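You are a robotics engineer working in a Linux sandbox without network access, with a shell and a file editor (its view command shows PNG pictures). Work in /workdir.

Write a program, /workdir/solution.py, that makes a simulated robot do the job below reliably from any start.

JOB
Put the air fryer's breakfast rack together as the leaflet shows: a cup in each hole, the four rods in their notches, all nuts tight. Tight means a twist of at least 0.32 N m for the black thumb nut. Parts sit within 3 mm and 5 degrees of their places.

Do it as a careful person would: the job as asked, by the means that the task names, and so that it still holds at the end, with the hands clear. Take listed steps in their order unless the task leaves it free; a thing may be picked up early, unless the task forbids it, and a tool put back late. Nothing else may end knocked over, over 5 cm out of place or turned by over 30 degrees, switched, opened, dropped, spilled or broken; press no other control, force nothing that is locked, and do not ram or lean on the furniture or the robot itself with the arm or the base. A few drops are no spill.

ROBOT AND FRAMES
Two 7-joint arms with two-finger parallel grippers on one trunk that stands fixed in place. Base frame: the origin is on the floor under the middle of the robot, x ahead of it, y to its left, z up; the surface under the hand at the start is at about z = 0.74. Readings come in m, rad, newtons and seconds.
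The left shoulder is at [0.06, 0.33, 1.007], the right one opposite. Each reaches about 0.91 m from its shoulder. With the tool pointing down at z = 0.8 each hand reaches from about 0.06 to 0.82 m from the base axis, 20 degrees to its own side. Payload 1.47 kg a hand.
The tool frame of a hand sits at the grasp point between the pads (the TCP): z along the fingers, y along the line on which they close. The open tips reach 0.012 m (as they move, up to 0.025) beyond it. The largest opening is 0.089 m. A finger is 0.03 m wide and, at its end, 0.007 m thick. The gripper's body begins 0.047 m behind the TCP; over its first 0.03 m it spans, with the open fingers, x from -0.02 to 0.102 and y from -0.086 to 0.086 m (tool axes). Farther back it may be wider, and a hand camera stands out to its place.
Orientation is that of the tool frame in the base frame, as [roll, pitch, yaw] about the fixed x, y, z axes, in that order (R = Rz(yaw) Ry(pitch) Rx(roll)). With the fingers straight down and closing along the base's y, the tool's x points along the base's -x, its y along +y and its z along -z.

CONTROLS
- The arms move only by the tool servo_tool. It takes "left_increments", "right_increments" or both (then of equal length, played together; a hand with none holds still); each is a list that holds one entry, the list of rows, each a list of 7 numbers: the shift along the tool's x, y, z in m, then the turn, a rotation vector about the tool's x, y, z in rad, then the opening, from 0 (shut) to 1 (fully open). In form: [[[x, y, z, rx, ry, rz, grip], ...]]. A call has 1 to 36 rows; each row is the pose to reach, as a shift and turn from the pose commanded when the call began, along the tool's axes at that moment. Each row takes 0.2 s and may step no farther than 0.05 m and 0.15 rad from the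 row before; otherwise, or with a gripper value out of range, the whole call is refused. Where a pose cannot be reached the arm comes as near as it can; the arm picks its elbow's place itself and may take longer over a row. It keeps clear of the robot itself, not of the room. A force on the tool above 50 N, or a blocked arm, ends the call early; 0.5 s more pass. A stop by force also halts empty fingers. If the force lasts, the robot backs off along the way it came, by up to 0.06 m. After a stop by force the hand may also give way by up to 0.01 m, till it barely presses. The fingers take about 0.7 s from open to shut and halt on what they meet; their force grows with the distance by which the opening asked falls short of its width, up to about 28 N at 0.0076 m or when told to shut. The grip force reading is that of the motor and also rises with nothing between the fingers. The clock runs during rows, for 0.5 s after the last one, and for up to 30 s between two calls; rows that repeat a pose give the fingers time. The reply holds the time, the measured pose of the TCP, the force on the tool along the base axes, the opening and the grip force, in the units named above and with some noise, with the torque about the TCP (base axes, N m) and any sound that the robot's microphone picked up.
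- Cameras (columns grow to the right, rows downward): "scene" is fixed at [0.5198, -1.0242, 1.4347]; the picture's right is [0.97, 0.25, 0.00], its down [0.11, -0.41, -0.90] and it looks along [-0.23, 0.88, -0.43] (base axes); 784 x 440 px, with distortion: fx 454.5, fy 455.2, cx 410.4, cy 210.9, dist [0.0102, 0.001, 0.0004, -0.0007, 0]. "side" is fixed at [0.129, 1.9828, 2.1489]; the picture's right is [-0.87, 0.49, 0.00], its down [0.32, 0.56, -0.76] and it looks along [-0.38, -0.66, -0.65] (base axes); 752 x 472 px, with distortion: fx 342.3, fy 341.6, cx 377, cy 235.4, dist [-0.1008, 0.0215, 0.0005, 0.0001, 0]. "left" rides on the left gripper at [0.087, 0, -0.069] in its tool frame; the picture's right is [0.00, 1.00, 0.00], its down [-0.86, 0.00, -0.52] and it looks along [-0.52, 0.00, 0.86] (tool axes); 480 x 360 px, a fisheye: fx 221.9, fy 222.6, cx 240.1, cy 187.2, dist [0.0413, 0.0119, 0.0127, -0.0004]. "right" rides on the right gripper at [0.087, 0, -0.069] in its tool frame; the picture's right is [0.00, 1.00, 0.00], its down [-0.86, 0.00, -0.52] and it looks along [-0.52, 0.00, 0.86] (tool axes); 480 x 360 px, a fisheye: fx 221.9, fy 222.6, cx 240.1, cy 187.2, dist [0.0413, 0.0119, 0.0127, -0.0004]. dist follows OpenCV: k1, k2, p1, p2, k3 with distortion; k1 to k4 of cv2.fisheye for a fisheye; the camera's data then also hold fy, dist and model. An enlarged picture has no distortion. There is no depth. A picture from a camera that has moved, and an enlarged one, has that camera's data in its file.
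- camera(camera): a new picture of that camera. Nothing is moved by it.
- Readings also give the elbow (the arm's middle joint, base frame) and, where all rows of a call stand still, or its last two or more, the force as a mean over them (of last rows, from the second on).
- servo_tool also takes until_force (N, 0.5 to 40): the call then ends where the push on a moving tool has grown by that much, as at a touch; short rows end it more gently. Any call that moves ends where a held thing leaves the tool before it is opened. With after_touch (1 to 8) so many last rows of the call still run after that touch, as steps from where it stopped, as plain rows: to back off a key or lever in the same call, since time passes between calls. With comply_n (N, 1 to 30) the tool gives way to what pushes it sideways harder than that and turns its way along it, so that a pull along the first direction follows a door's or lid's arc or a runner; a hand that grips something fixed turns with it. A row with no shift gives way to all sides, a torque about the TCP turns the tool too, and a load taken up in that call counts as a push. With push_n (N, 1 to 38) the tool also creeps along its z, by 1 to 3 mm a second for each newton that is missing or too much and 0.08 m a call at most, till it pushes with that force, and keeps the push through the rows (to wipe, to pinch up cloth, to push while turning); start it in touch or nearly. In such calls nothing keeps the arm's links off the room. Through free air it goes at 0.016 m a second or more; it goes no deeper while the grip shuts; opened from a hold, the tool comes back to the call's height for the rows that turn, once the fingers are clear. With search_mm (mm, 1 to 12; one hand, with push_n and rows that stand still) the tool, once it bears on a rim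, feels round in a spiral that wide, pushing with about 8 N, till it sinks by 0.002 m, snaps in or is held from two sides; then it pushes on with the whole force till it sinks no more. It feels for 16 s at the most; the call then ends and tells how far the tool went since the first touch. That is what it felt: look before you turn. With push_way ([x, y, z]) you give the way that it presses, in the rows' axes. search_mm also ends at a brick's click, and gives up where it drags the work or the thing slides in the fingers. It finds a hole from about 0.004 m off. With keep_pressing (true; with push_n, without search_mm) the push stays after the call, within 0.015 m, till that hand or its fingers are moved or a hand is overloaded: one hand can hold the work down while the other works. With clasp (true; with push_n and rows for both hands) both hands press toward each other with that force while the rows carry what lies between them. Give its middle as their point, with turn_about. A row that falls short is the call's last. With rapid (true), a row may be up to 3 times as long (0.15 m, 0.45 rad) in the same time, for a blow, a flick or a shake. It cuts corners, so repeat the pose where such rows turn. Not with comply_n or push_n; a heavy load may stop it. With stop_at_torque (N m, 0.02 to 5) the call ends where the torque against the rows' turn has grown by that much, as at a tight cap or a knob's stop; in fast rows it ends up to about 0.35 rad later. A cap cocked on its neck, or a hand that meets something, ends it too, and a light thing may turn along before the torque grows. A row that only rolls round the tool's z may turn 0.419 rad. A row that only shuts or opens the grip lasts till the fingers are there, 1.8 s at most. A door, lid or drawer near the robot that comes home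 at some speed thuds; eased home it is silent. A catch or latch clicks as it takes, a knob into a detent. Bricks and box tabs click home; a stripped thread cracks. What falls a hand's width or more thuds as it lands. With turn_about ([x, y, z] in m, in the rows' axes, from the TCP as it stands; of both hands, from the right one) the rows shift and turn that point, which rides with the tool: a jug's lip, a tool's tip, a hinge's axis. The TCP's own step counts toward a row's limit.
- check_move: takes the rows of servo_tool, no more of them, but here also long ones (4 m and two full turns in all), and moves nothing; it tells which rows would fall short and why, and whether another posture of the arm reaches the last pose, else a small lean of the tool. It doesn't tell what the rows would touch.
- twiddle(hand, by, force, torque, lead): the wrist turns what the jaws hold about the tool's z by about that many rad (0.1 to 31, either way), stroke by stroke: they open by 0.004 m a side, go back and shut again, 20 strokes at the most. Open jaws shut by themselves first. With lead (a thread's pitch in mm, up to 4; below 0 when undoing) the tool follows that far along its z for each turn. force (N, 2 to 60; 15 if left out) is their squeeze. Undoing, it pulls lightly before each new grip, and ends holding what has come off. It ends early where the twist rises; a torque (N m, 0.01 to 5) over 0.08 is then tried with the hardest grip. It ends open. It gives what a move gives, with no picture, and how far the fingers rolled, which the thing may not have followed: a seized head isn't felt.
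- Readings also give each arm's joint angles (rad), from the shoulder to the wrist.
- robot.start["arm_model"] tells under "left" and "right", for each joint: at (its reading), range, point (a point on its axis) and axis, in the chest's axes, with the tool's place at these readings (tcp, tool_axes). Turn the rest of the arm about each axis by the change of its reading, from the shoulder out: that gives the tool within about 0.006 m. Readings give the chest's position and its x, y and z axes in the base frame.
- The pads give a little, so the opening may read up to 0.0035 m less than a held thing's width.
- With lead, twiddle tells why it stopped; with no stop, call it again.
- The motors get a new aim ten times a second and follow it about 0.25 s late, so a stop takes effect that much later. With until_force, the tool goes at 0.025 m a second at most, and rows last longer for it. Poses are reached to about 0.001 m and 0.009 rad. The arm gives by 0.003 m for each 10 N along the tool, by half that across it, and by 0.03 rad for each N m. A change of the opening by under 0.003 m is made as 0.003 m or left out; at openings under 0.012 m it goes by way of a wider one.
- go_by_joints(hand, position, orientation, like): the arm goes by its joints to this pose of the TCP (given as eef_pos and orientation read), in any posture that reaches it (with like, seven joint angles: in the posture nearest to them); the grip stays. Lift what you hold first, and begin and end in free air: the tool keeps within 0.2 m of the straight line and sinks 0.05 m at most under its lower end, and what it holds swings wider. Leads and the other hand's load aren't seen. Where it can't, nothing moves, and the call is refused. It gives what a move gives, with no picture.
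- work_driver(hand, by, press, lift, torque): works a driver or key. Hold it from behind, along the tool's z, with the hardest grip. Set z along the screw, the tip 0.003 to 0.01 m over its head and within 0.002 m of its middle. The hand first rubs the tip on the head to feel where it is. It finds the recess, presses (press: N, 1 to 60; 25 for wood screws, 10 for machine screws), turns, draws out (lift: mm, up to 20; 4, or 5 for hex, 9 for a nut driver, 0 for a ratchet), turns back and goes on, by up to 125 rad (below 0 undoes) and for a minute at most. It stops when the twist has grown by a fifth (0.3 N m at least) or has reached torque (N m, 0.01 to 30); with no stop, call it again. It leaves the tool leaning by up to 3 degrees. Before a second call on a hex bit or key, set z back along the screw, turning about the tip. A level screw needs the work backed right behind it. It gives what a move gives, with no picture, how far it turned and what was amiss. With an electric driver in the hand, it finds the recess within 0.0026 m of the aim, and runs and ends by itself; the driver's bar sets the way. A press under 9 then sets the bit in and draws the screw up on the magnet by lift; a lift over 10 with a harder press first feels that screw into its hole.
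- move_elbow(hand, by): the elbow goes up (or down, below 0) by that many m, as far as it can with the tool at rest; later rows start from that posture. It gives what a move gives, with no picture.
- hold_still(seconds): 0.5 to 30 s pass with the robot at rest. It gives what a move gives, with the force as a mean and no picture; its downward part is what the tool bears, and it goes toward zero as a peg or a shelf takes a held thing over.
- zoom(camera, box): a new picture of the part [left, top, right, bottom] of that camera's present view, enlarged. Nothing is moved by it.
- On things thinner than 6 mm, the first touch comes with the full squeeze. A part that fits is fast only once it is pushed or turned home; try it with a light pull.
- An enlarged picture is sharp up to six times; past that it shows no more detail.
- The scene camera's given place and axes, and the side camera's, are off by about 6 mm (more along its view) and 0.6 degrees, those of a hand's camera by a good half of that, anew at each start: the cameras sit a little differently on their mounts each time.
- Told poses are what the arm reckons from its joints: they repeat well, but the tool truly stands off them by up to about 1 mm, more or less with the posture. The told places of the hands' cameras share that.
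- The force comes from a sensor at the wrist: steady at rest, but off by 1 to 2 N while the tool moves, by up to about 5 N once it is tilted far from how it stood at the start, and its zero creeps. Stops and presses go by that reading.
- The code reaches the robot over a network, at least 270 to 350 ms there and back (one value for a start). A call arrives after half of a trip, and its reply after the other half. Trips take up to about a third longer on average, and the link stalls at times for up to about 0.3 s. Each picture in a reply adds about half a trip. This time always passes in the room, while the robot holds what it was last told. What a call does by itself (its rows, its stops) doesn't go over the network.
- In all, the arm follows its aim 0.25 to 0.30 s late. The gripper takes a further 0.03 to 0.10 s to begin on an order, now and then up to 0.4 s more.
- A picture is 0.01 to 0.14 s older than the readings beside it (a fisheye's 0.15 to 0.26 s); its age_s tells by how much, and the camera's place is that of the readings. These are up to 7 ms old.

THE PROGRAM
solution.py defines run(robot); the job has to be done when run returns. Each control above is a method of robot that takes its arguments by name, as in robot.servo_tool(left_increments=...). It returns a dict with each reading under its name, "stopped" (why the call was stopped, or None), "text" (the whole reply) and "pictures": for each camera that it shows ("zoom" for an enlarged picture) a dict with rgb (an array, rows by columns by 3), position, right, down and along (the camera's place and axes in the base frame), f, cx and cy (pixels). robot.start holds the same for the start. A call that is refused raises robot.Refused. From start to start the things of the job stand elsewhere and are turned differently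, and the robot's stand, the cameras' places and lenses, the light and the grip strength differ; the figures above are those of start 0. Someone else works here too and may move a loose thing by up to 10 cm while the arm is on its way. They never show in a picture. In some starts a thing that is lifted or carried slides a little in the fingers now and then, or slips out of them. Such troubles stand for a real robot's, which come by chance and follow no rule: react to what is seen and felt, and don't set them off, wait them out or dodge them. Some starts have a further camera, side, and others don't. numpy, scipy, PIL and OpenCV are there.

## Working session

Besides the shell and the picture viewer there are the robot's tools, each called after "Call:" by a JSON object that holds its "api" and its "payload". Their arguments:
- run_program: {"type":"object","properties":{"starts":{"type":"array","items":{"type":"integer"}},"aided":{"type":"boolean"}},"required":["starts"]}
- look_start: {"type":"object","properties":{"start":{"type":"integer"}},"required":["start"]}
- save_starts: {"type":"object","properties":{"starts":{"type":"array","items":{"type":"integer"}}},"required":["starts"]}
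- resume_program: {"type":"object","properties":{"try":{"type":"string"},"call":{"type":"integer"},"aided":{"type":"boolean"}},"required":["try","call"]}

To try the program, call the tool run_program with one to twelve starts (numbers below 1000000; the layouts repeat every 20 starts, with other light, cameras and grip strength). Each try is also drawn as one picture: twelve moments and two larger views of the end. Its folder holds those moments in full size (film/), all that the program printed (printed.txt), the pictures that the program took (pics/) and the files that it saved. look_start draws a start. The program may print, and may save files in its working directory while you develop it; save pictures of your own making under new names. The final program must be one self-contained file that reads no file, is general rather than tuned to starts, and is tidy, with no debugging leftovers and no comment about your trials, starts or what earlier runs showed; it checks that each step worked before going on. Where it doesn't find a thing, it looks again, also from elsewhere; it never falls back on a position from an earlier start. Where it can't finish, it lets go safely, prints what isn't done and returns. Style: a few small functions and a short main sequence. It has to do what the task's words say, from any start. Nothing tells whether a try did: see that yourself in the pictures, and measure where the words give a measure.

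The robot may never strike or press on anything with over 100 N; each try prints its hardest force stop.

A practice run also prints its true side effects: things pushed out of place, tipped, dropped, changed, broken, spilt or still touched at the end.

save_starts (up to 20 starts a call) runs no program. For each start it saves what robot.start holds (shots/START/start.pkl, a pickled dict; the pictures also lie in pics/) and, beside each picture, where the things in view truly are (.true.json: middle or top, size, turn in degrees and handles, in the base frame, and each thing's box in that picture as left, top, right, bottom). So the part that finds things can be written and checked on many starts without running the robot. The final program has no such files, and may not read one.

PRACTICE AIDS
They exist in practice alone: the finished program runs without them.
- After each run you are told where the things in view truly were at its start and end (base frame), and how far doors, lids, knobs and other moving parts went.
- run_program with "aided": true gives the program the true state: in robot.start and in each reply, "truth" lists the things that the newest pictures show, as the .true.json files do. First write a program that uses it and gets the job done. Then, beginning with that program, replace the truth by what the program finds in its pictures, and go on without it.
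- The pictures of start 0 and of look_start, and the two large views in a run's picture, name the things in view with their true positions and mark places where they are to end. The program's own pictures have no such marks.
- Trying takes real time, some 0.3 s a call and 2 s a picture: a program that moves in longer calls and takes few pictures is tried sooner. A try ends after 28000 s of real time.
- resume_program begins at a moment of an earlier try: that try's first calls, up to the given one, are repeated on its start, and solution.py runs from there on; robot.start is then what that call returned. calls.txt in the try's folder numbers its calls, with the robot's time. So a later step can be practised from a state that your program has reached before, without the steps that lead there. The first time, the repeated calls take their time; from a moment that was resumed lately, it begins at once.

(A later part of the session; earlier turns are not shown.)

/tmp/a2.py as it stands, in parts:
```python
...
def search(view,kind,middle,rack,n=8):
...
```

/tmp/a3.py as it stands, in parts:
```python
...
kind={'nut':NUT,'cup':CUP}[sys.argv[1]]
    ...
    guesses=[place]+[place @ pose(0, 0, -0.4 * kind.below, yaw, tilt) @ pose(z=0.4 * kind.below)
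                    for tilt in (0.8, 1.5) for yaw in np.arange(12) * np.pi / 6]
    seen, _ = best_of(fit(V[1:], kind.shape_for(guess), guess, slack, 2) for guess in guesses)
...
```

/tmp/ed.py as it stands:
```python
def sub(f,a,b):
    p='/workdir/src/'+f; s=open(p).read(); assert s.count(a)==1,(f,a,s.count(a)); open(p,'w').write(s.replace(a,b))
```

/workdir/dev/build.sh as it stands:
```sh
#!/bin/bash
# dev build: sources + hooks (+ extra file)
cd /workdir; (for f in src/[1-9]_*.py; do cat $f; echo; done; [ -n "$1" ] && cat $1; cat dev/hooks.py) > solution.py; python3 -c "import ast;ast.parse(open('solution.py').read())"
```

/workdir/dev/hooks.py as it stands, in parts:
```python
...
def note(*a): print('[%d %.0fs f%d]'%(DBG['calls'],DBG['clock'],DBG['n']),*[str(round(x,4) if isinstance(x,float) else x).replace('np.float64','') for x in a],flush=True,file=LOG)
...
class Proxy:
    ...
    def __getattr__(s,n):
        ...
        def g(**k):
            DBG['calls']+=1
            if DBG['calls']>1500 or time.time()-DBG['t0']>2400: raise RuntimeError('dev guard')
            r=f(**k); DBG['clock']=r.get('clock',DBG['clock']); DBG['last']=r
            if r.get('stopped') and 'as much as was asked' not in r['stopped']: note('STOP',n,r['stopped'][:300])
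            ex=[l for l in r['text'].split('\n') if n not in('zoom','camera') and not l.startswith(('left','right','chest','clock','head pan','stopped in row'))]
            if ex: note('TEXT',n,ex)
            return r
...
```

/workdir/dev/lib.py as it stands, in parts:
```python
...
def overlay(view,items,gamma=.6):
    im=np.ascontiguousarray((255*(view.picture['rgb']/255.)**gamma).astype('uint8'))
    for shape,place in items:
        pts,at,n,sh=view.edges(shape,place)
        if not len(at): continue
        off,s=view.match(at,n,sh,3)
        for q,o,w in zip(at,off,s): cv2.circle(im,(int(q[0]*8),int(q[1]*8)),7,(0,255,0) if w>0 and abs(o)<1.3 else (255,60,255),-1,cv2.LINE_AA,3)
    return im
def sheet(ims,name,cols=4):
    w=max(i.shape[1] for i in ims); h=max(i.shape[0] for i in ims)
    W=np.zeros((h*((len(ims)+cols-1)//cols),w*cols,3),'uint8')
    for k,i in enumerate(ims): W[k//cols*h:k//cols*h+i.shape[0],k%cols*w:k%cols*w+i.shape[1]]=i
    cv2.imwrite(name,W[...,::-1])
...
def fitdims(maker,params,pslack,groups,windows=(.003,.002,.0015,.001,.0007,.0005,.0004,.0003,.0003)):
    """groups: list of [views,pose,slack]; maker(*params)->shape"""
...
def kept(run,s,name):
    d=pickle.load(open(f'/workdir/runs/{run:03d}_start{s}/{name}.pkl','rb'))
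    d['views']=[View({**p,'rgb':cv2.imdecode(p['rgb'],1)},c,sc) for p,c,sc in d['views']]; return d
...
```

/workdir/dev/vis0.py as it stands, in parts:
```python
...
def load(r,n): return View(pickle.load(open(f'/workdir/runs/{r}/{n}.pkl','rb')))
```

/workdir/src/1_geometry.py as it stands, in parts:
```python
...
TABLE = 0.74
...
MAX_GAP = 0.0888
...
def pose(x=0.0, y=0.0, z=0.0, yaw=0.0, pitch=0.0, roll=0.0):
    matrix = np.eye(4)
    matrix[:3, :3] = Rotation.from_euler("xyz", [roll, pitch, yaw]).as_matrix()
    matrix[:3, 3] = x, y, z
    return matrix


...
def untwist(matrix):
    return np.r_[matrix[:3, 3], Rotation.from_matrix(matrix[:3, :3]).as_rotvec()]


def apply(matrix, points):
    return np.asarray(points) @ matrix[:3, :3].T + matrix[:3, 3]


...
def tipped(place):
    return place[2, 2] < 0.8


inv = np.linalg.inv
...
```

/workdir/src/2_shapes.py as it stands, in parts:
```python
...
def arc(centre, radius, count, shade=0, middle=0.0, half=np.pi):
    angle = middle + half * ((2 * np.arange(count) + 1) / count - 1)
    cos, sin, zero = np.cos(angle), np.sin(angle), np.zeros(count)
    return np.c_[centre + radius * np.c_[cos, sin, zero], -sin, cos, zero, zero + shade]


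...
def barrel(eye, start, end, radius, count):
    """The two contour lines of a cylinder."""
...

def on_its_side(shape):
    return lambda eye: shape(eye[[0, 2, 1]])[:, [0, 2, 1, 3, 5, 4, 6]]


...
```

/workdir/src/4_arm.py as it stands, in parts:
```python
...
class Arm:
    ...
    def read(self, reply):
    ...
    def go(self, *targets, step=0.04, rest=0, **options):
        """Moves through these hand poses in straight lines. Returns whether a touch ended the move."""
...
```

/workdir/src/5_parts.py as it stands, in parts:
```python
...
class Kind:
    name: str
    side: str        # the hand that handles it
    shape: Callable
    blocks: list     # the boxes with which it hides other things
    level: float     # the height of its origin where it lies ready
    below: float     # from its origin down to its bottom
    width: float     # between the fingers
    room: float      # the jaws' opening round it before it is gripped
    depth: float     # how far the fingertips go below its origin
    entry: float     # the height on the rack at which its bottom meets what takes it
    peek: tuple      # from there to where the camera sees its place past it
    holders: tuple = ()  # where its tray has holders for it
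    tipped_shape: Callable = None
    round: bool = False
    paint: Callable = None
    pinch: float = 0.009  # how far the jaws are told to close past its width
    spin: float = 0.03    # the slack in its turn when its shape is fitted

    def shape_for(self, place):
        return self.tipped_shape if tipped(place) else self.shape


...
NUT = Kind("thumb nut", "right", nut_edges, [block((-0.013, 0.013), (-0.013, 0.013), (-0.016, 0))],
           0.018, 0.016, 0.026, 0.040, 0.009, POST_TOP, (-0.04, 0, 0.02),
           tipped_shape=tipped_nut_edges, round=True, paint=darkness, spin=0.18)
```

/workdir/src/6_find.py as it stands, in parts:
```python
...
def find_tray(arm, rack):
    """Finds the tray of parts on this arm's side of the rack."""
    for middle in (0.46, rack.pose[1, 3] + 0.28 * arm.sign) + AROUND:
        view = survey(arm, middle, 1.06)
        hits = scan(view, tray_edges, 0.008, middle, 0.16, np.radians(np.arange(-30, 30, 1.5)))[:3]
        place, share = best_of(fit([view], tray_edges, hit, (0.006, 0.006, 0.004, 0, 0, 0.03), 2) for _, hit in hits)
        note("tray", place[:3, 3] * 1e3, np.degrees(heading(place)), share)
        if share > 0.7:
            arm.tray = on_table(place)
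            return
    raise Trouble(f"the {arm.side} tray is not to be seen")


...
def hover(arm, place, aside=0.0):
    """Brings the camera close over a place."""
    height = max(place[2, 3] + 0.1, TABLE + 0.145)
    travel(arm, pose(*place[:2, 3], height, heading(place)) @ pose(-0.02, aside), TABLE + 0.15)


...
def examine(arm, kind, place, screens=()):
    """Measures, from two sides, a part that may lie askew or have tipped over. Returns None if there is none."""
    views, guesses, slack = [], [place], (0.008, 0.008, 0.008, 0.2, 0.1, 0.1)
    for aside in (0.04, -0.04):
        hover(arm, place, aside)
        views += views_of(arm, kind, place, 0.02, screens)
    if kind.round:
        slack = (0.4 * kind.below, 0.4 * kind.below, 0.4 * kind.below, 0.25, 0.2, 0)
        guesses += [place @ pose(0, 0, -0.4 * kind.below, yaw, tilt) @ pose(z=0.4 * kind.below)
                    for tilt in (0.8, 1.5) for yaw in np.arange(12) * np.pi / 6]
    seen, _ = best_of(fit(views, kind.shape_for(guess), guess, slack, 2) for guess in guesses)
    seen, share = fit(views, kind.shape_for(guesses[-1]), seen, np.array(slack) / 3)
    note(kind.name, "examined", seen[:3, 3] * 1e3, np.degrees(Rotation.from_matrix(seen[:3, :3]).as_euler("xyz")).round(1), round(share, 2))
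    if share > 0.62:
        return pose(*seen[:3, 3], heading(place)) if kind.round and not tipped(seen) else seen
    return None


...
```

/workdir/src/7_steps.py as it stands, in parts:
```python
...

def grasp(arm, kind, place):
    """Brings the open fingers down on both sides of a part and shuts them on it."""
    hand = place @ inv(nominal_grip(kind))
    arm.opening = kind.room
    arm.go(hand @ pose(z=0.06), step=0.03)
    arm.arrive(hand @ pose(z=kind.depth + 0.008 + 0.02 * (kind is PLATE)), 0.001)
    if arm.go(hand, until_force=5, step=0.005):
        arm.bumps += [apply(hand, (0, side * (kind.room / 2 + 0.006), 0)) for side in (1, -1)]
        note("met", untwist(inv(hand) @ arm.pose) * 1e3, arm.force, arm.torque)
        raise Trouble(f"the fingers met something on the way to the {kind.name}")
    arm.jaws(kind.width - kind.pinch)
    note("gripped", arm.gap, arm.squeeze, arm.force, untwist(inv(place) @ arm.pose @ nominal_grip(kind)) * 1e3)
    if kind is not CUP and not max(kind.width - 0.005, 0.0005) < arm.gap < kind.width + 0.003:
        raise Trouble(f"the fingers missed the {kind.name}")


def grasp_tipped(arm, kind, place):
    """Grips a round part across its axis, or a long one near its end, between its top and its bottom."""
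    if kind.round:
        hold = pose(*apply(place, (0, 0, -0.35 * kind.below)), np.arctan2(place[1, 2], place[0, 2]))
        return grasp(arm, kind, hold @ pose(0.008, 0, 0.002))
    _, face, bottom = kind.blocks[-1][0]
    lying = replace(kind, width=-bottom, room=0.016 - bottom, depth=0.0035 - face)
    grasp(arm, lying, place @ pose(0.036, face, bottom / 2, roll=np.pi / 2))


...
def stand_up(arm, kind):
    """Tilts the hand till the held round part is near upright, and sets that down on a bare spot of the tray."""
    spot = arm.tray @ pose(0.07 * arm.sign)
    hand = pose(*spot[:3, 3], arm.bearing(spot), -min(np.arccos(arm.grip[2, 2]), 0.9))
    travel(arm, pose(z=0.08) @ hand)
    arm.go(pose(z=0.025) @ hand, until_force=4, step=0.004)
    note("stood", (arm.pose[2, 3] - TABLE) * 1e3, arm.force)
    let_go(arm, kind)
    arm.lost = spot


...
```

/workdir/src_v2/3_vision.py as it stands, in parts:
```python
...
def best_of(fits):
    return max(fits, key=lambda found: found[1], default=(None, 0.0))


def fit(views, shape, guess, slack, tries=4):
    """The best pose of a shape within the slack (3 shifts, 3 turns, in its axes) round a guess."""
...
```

```bash
cd /workdir; cat > /tmp/a4.py <<'E'
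exec(open('/workdir/dev/lib.py').read())
exec(open('/workdir/src/5_parts.py').read())
import os
def mk(r1=.0126,z0=-.0005,z1=-.0094,r2=.0068,z2=-.0125,rb=.0033,rs=.0128):
  def tipped_nut_edges(eye):
    rims = [arc((0, 0, z), radius, 32) for radius, z in ((rb, 0), (r1, z0), (r1, z1), (r2, -0.016), (rb, -0.016))]
    edges = np.vstack([*rims, barrel(eye, (0,0,-0.001), (0,0,-0.009), rs, 8), barrel(eye, (0,0,z2), (0,0,-0.016), r2, 5)])
    rays = edges[:, None, :3] + np.linspace(0.004, 0.2, 40)[:, None] * (eye - edges[:, None, :3])
    inside = np.hypot(rays[..., 0], rays[..., 1]) < np.interp(-rays[..., 2], (0, 0.0094, 0.0125, 0.016), (0.0122, 0.0122, 0.0064, 0.0064), 0, 0)
    return edges[~inside.any(axis=1)]
  return tipped_nut_edges
shape=mk(); kind=NUT
S=[28,29,30,31,33,34,36,38][int(sys.argv[1])::2]
ims=[]
for s in S:
  for i in range(6):
    if not os.path.exists(f'/workdir/runs/036_start{s}/nut{i}.pkl'): continue
    d=kept(36,s,'nut'+str(i)); V=d['views']; place=d['place']; t0=time.time()
    slack = (0.4 * kind.below, 0.4 * kind.below, 0.4 * kind.below, 0.25, 0.2, 0)
    guesses=[place @ pose(0, 0, -0.4 * kind.below, yaw, tilt) @ pose(z=0.4 * kind.below)
                    for tilt,n in ((0,1),(0.8,12), (1.5,12),(np.pi,1)) for yaw in np.arange(n) * np.pi / 6]
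    F=[fit(V[1:], shape, guess, slack, 2) for guess in guesses]
    seen,_=best_of(F)
    other=max([q for p,q in F if p[:3,2]@seen[:3,2]<.8])
    seen, share = fit(V[1:], shape, seen, np.array(slack) / 3)
    print(s,i,'examine %.2f (next %.2f) tilt %.0f z %.1f'%(share,other,np.degrees(np.arccos(seen[2,2])),(apply(seen,(0,0,-kind.below/2))[2]-TABLE)*1e3),'%.1fs'%(time.time()-t0),flush=True)
    if tipped(seen) or share<.7:
        for v in V[1:]:
            im=cv2.resize(overlay(v,[(shape,seen)]),(240,240)); cv2.putText(im,f'{s}.{i} {share:.2f} {other:.2f} t{np.degrees(np.arccos(seen[2,2])):.0f}',(3,14),0,.5,(255,255,0),1); ims.append(im)
pickle.dump(ims,open(f'/tmp/ims{sys.argv[1]}.pkl','wb'))
E
cat > /tmp/join.py <<'E'
exec(open('/workdir/dev/lib.py').read())
sheet(sum([pickle.load(open(f'/tmp/ims{k}.pkl','rb')) for k in (0,1)],[]),'/tmp/s1.png',6)
E
python3 /tmp/a4.py 0 > /tmp/o1 & python3 /tmp/a4.py 1 > /tmp/o2; wait; cat /tmp/o1 /tmp/o2; python3 /tmp/join.py
```

```text
28 0 examine 0.81 (next 0.58) tilt 3 z 12.1 5.4s
28 1 examine 0.82 (next 0.54) tilt 1 z 7.8 5.3s
28 2 examine 0.69 (next 0.60) tilt 47 z 14.6 5.3s
28 3 examine 0.81 (next 0.68) tilt 90 z 12.8 5.3s
30 0 examine 0.75 (next 0.56) tilt 178 z 12.6 5.4s
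30 1 examine 0.85 (next 0.54) tilt 2 z 12.5 5.5s
30 2 examine 0.58 (next 0.46) tilt 179 z 13.4 5.8s
33 0 examine 0.83 (next 0.50) tilt 179 z 12.4 5.1s
33 1 examine 0.79 (next 0.55) tilt 1 z 11.7 5.1s
33 2 examine 0.70 (next 0.57) tilt 1 z 8.3 5.0s
36 0 examine 0.81 (next 0.59) tilt 2 z 11.7 4.9s
36 1 examine 0.87 (next 0.63) tilt 179 z 8.3 5.1s
36 2 examine 0.82 (next 0.55) tilt 46 z 14.1 5.1s
36 3 examine 0.81 (next 0.59) tilt 90 z 12.5 5.1s
29 0 examine 0.83 (next 0.55) tilt 2 z 11.6 5.4s
29 1 examine 0.75 (next 0.61) tilt 47 z 14.1 5.3s
29 2 examine 0.68 (next 0.57) tilt 47 z 13.9 5.3s
31 0 examine 0.80 (next 0.62) tilt 47 z 14.2 5.3s
31 1 examine 0.81 (next 0.56) tilt 88 z 12.1 5.2s
34 0 examine 0.74 (next 0.61) tilt 2 z 12.3 5.0s
34 1 examine 0.71 (next 0.56) tilt 179 z 9.1 5.2s
34 2 examine 0.84 (next 0.56) tilt 88 z 16.6 5.2s
34 3 examine 0.30 (next 0.20) tilt 75 z 10.2 5.2s
38 0 examine 0.78 (next 0.60) tilt 1 z 12.3 5.1s
38 1 examine 0.62 (next 0.59) tilt 31 z 8.3 5.0s
38 2 examine 0.76 (next 0.56) tilt 49 z 13.6 5.1s
```

View /tmp/s1.png

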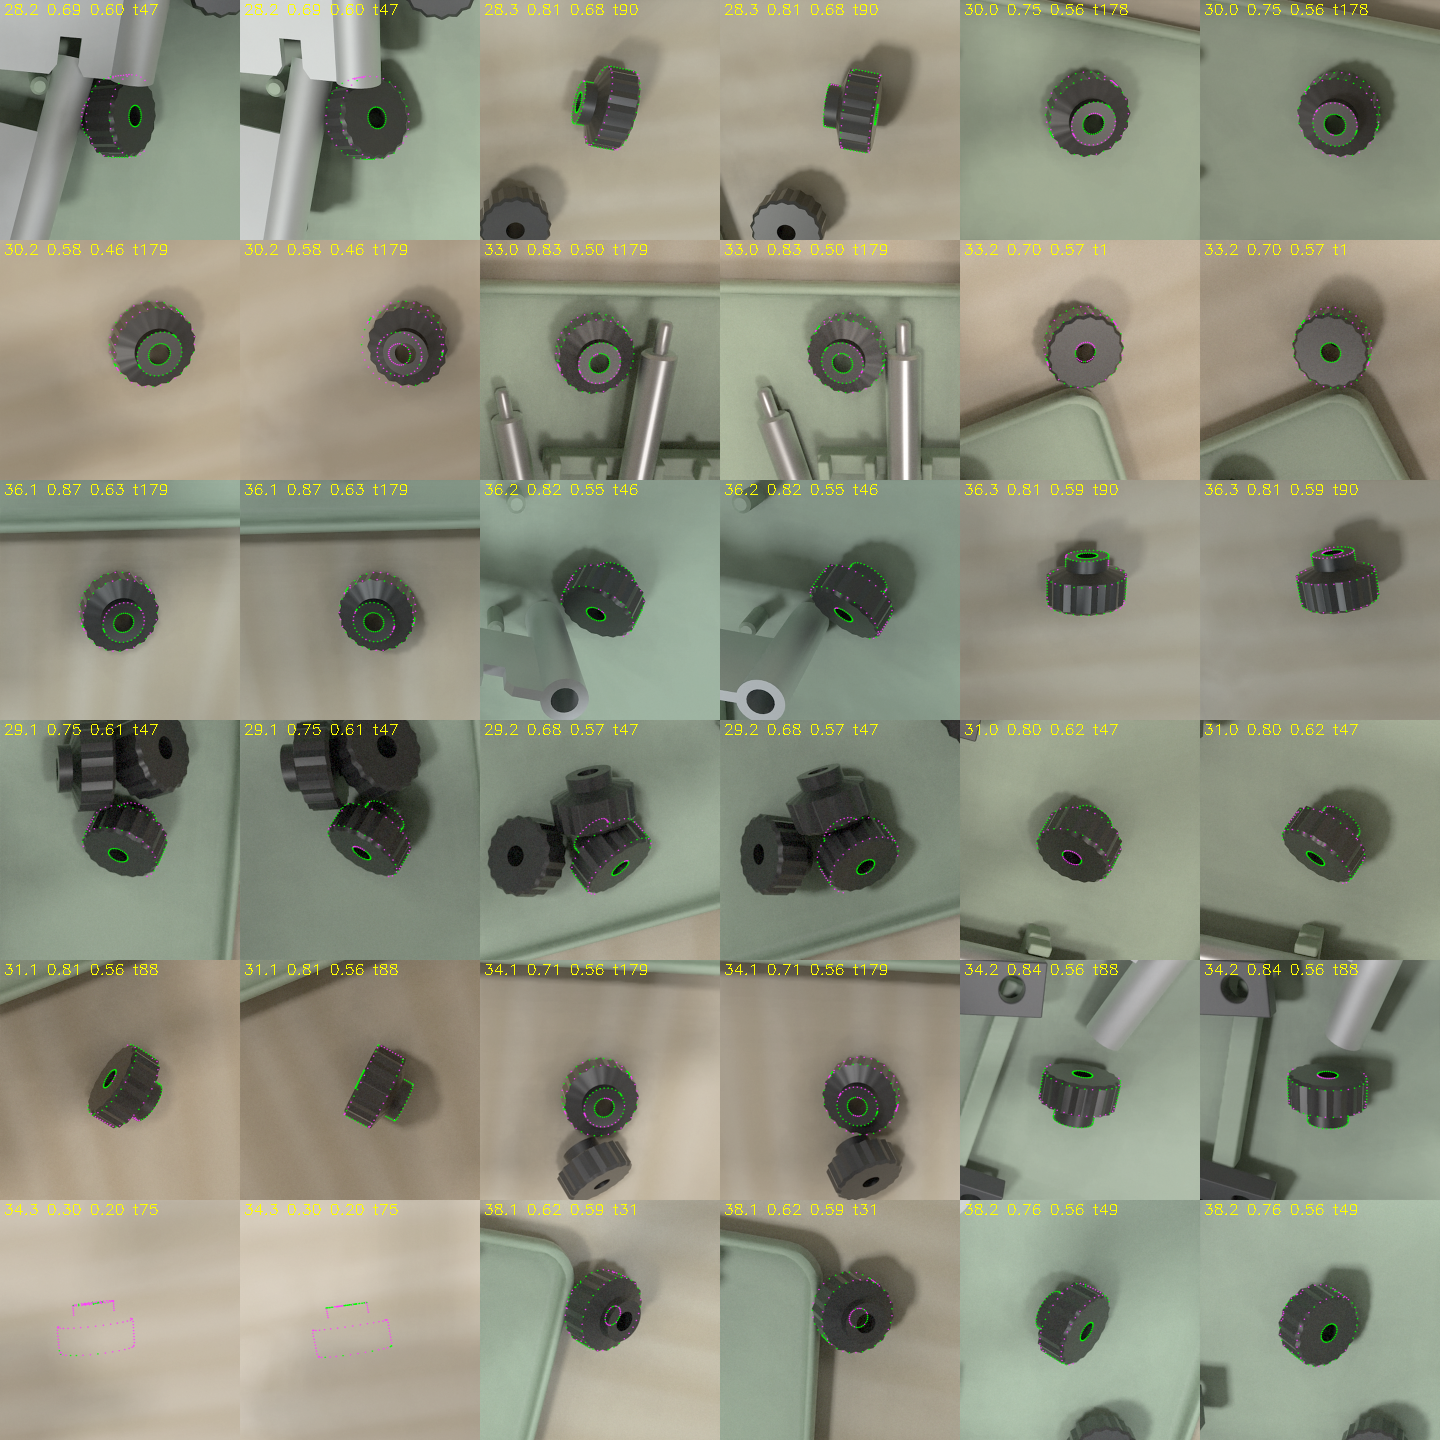

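```bash
cd /workdir; cat > /tmp/a5.py <<'E'
src=open('/tmp/a4.py').read().split("S=[28")[0]
exec(src)
G=[]
for s,i in ((28,3),(30,0),(33,0),(36,1),(36,2),(36,3),(31,0),(31,1),(34,2),(38,2),(30,1),(29,0)):
    d=kept(36,s,'nut'+str(i)); V=d['views']; place=d['place']
    slack = (0.4 * kind.below, 0.4 * kind.below, 0.4 * kind.below, 0.25, 0.2, 0)
    guesses=[place @ pose(0, 0, -0.4 * kind.below, yaw, tilt) @ pose(z=0.4 * kind.below)
                    for tilt,n in ((0,1),(0.8,12), (1.5,12),(np.pi,1)) for yaw in np.arange(n) * np.pi / 6]
    seen,_=best_of(fit(V[1:], shape, guess, slack, 2) for guess in guesses)
    for v in V[1:]: G.append([[v],seen.copy(),np.array([.0005,.0005,.0005,.02,.02,0])])
p=[.0126,-.0005,-.0094,.0068,-.0125,.0033,.0128]
print(fitdims(mk,p,[.001]*7,G,(.0008,.0006,.0005,.0004,.0003,.0003))*1e3)
E
python3 /tmp/a5.py
```

```text
share 0.819434628975265
[ 12.66  -0.9   -9.92   6.99 -12.5    3.28  12.87]
```

```bash
cd /workdir; python3 - <<'E'
import glob,re,collections,numpy as np
D=collections.defaultdict(list)
for f in glob.glob('runs/029_*/log.txt')+glob.glob('runs/030_*/log.txt'):
    for l in open(f):
        m=re.search(r'\] ([a-z ]+) seen at .* ([0-9.]+)$',l.strip())
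        if m: D[m[1]].append(float(m[2]))
for k,v in D.items(): print(k,len(v),sorted(v)[:22],np.median(v))
E
cat /tmp/ed.py; cat dev/x_inject.py
```

```text
cup plate 36 [0.7, 0.71, 0.73, 0.9, 0.9, 0.91, 0.91, 0.91, 0.91, 0.92, 0.92, 0.93, 0.93, 0.93, 0.94, 0.94, 0.94, 0.94, 0.94, 0.94, 0.95, 0.95] 0.94
egg cup 150 [0.88, 0.9, 0.9, 0.9, 0.9, 0.9, 0.91, 0.91, 0.91, 0.92, 0.92, 0.92, 0.92, 0.93, 0.93, 0.93, 0.93, 0.93, 0.93, 0.93, 0.93, 0.93] 0.95
side frame 189 [0.09, 0.1, 0.1, 0.12, 0.12, 0.12, 0.13, 0.13, 0.13, 0.14, 0.14, 0.15, 0.16, 0.16, 0.16, 0.17, 0.17, 0.17, 0.17, 0.18, 0.18, 0.18] 0.28
sausage rod 92 [0.81, 0.84, 0.85, 0.85, 0.87, 0.88, 0.89, 0.89, 0.89, 0.9, 0.9, 0.9, 0.9, 0.9, 0.9, 0.9, 0.9, 0.91, 0.92, 0.92, 0.92, 0.93] 0.94
keeper bar 127 [0.08, 0.09, 0.09, 0.09, 0.09, 0.1, 0.12, 0.12, 0.13, 0.13, 0.13, 0.14, 0.15, 0.16, 0.18, 0.18, 0.18, 0.19, 0.19, 0.2, 0.2, 0.2] 0.46
thumb nut 88 [0.95, 0.96, 0.98, 0.98, 0.98, 0.98, 0.98, 0.99, 0.99, 0.99, 0.99, 0.99, 1.0, 1.0, 1.0, 1.0, 1.0, 1.0, 1.0, 1.0, 1.0, 1.0] 1.0
def sub(f,a,b):
    p='/workdir/src/'+f; s=open(p).read(); assert s.count(a)==1,(f,a,s.count(a)); open(p,'w').write(s.replace(a,b))
INJ={'p':{'cup plate':.5,'egg cup':.3,'side frame':.8,'sausage rod':.5,'keeper bar':.8,'thumb nut':.7},'done':set(),'rng':None,'seed':1}
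_pick=pick
def pick(arm,rack,kind):
    _pick(arm,rack,kind)
    if INJ['rng'] is None: INJ['rng']=np.random.default_rng([INJ['seed'],int(abs(arm.mount[0,3])*1e7)])
    rng=INJ['rng']; k=len(rack.parts)
    if k in INJ['done']: return
    INJ['done'].add(k)
    if rng.random()>INJ['p'][kind.name]: return
    s=.3 if kind is PLATE else 1.5 if kind.round else 1
    t=np.clip(rng.normal(0,1,5),-1.6,1.6)*(.012,.012,.2,.15*s,.25*s); h=rng.uniform(.04,.07)
    arm.go(pose(z=h)@arm.aim); arm.go(arm.aim@pose(t[0],t[1],0,*t[2:]))
    arm.grip=None; arm.opening=kind.width+.02; arm.go(arm.aim@pose(z=.03),rest=4); arm.lost=arm.pose
    note('INJECTED',kind.name,t,h)
    raise Trouble('dropped '+kind.name)
def tighten_pair(rack,posts): pass
_persist=persist
def persist(rack,step,*d,attempts=8): return _persist(rack,step,*d,attempts=min(attempts,5))
```

```bash
cd /workdir; python3 - <<'E'
exec(open('/tmp/ed.py').read())
s=open('src/2_shapes.py').read()
a=s.index('def tipped_nut_edges'); b=s.index('def on_its_side')
s=s[:a]+'''def tipped_nut_edges(eye):
    rims = ((0.0033, 0), (0.0126, -0.0008), (0.0126, -0.0098), (0.007, -0.016), (0.0033, -0.016))
    edges = np.vstack([*(arc((0, 0, z), radius, 32) for radius, z in rims),
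                       barrel(eye, (0, 0, -0.001), (0, 0, -0.009), 0.0128, 8),
                       barrel(eye, (0, 0, -0.0125), (0, 0, -0.016), 0.007, 5)])
    rays = edges[:, None, :3] + np.linspace(0.004, 0.2, 40)[:, None] * (eye - edges[:, None, :3])
    solid = np.interp(-rays[..., 2], (0, 0.0098, 0.0125, 0.016), (0.0122, 0.0122, 0.0066, 0.0066), 0, 0)
    return edges[(np.hypot(rays[..., 0], rays[..., 1]) >= solid).all(axis=1)]


'''+s[b:]
open('src/2_shapes.py','w').write(s)
sub('5_parts.py','''when its shape is fitted
''','''when its shape is fitted
    sure: float = 0.7     # the share of its edges that must match when it is upright
''')
sub('5_parts.py','paint=darkness, spin=0.18)','paint=darkness, spin=0.18, sure=0.86)')
sub('6_find.py','''    if share > 0.7:
        return pose(*seen''','''    if share > kind.sure:
        return pose(*seen''')
sub('6_find.py','for tilt in (0.8, 1.5) for yaw','for tilt in (0.8, 1.55, 2.4, 3.0) for yaw')
sub('6_find.py','if share > 0.62:','if share > 0.6:')
sub('7_steps.py','''    if arm.go(hand, until_force=5, step=0.005):
        arm.bumps += [apply(hand, (0, side * (kind.room / 2 + 0.006), 0)) for side in (1, -1)]
        note("met", untwist(inv(hand) @ arm.pose) * 1e3, arm.force, arm.torque)
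''','''    if arm.go(hand, until_force=5, step=0.005) and arm.pose[2, 3] > hand[2, 3] + 0.003:
        arm.bumps += [apply(hand, (0, side * (kind.room / 2 + 0.006), 0)) for side in (1, -1)]
        note("met", untwist(inv(hand) @ arm.pose) * 1e3, arm.force, arm.torque)
        if kind.holders:
            make_room(arm)
''')
sub('7_steps.py','''def grasp(arm, kind, place):''','''def make_room(arm):
    """Spreads the fingers under a light push, which draws aside the part that one of them rests on."""
    arm.opening = min(arm.opening + 0.03, MAX_GAP)
    arm.go(rest=5, push_n=3)
    note("made room", untwist(inv(arm.aim) @ arm.pose) * 1e3, arm.gap, arm.force)
    arm.aim = arm.pose.copy()


def grasp(arm, kind, place):''')
sub('7_steps.py','''        return grasp(arm, kind, hold @ pose(0.008, 0, 0.002))
''','''        hover(arm, hold)
        return grasp(arm, kind, hold @ pose(0.008, 0, 0.002))
''')
sub('7_steps.py','-min(np.arccos(arm.grip[2, 2]), 0.9))','-min(np.arccos(arm.grip[2, 2]), 1.25))')
E
sed -i 's/for tilt in (0.8, 1.5) for/for tilt in (0.8, 1.55,2.4,3.0) for/; s/^sheet.*//' /tmp/a3.py
python3 /tmp/a3.py nut > /tmp/o1 & python3 /tmp/a3.py cup > /tmp/o2; wait; cat /tmp/o1; awk '{print $8,$10}' /tmp/o2 | tr '\n' ';'
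```

```text
28 0 inspect 1.00 z 21.0 examine 0.85 tilt 2 z 12.1
28 1 inspect 1.00 z 16.4 examine 0.85 tilt 1 z 7.8
28 2 inspect 0.45 z 19.2 examine 0.75 tilt 47 z 14.7
28 3 inspect 0.49 z 17.1 examine 0.96 tilt 89 z 12.7
29 0 inspect 1.00 z 19.9 examine 0.86 tilt 1 z 11.7
29 1 inspect 0.43 z 17.7 examine 0.80 tilt 47 z 14.0
29 2 inspect 0.50 z 15.7 examine 0.74 tilt 47 z 14.0
30 0 inspect 0.76 z 15.8 examine 0.85 tilt 179 z 12.5
30 1 inspect 1.00 z 20.9 examine 0.75 tilt 5 z 12.7
30 2 inspect 0.37 z 16.5 examine 0.88 tilt 180 z 8.9
31 0 inspect 0.50 z 15.9 examine 0.89 tilt 46 z 13.9
31 1 inspect 0.44 z 19.6 examine 0.86 tilt 89 z 11.9
33 0 inspect 0.69 z 15.8 examine 0.86 tilt 179 z 12.3
33 1 inspect 0.99 z 20.7 examine 0.83 tilt 0 z 11.7
33 2 inspect 0.95 z 16.4 examine 0.68 tilt 3 z 8.7
34 0 inspect 0.97 z 20.4 examine 0.80 tilt 2 z 12.2
34 1 inspect 0.75 z 12.0 examine 0.76 tilt 180 z 9.0
34 2 inspect 0.48 z 15.3 examine 0.94 tilt 89 z 16.5
34 3 inspect 0.19 z 19.2 examine 0.31 tilt 77 z 8.6
36 0 inspect 0.98 z 20.9 examine 0.84 tilt 1 z 11.8
36 1 inspect 0.81 z 11.8 examine 0.88 tilt 180 z 8.3
36 2 inspect 0.52 z 20.6 examine 0.88 tilt 47 z 13.8
36 3 inspect 0.53 z 15.6 examine 0.89 tilt 90 z 12.2
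38 0 inspect 1.00 z 20.3 examine 0.82 tilt 1 z 12.3
38 1 inspect 0.55 z 19.0 examine 0.85 tilt 149 z 12.8
38 2 inspect 0.50 z 17.3 examine 0.84 tilt 48 z 13.6
0.98 0;0.97 0;0.97 0;0.98 0;0.99 0;0.98 0;0.98 0;0.98 0;0.99 0;0.99 0;0.97 0;0.98 0;0.97 0;0.97 0;0.97 0;0.99 0;0.97 0;0.98 0;0.97 0;0.96 0;0.97 0;0.96 0;0.98 0;0.97 0;0.99 0;0.99 0;0.98 0;0.99 0;0.98 0;0.98 0;0.77 1;0.81 1;0.96 0;0.98 0;0.97 0;0.75 0;0.97 0;0.96 1;0.99 0;0.98 0;0.94 0;0.99 0;
```

```bash
cd /workdir; sed -i "s/>1500 or time.time()-DBG\['t0'\]>2400/>2200 or time.time()-DBG['t0']>3600/" dev/hooks.py
sed -i "s/'seed':1/'seed':2/; s/s=.3 if kind is PLATE else 1.5 if kind.round else 1/s=.3 if kind is PLATE else 2.5 if kind.round else 1/; s/'egg cup':.3/'egg cup':.4/; s/'thumb nut':.7/'thumb nut':1/; s/'cup plate':.5/'cup plate':.3/" dev/x_inject.py; dev/build.sh dev/x_inject.py
```

```text
(no output)
```

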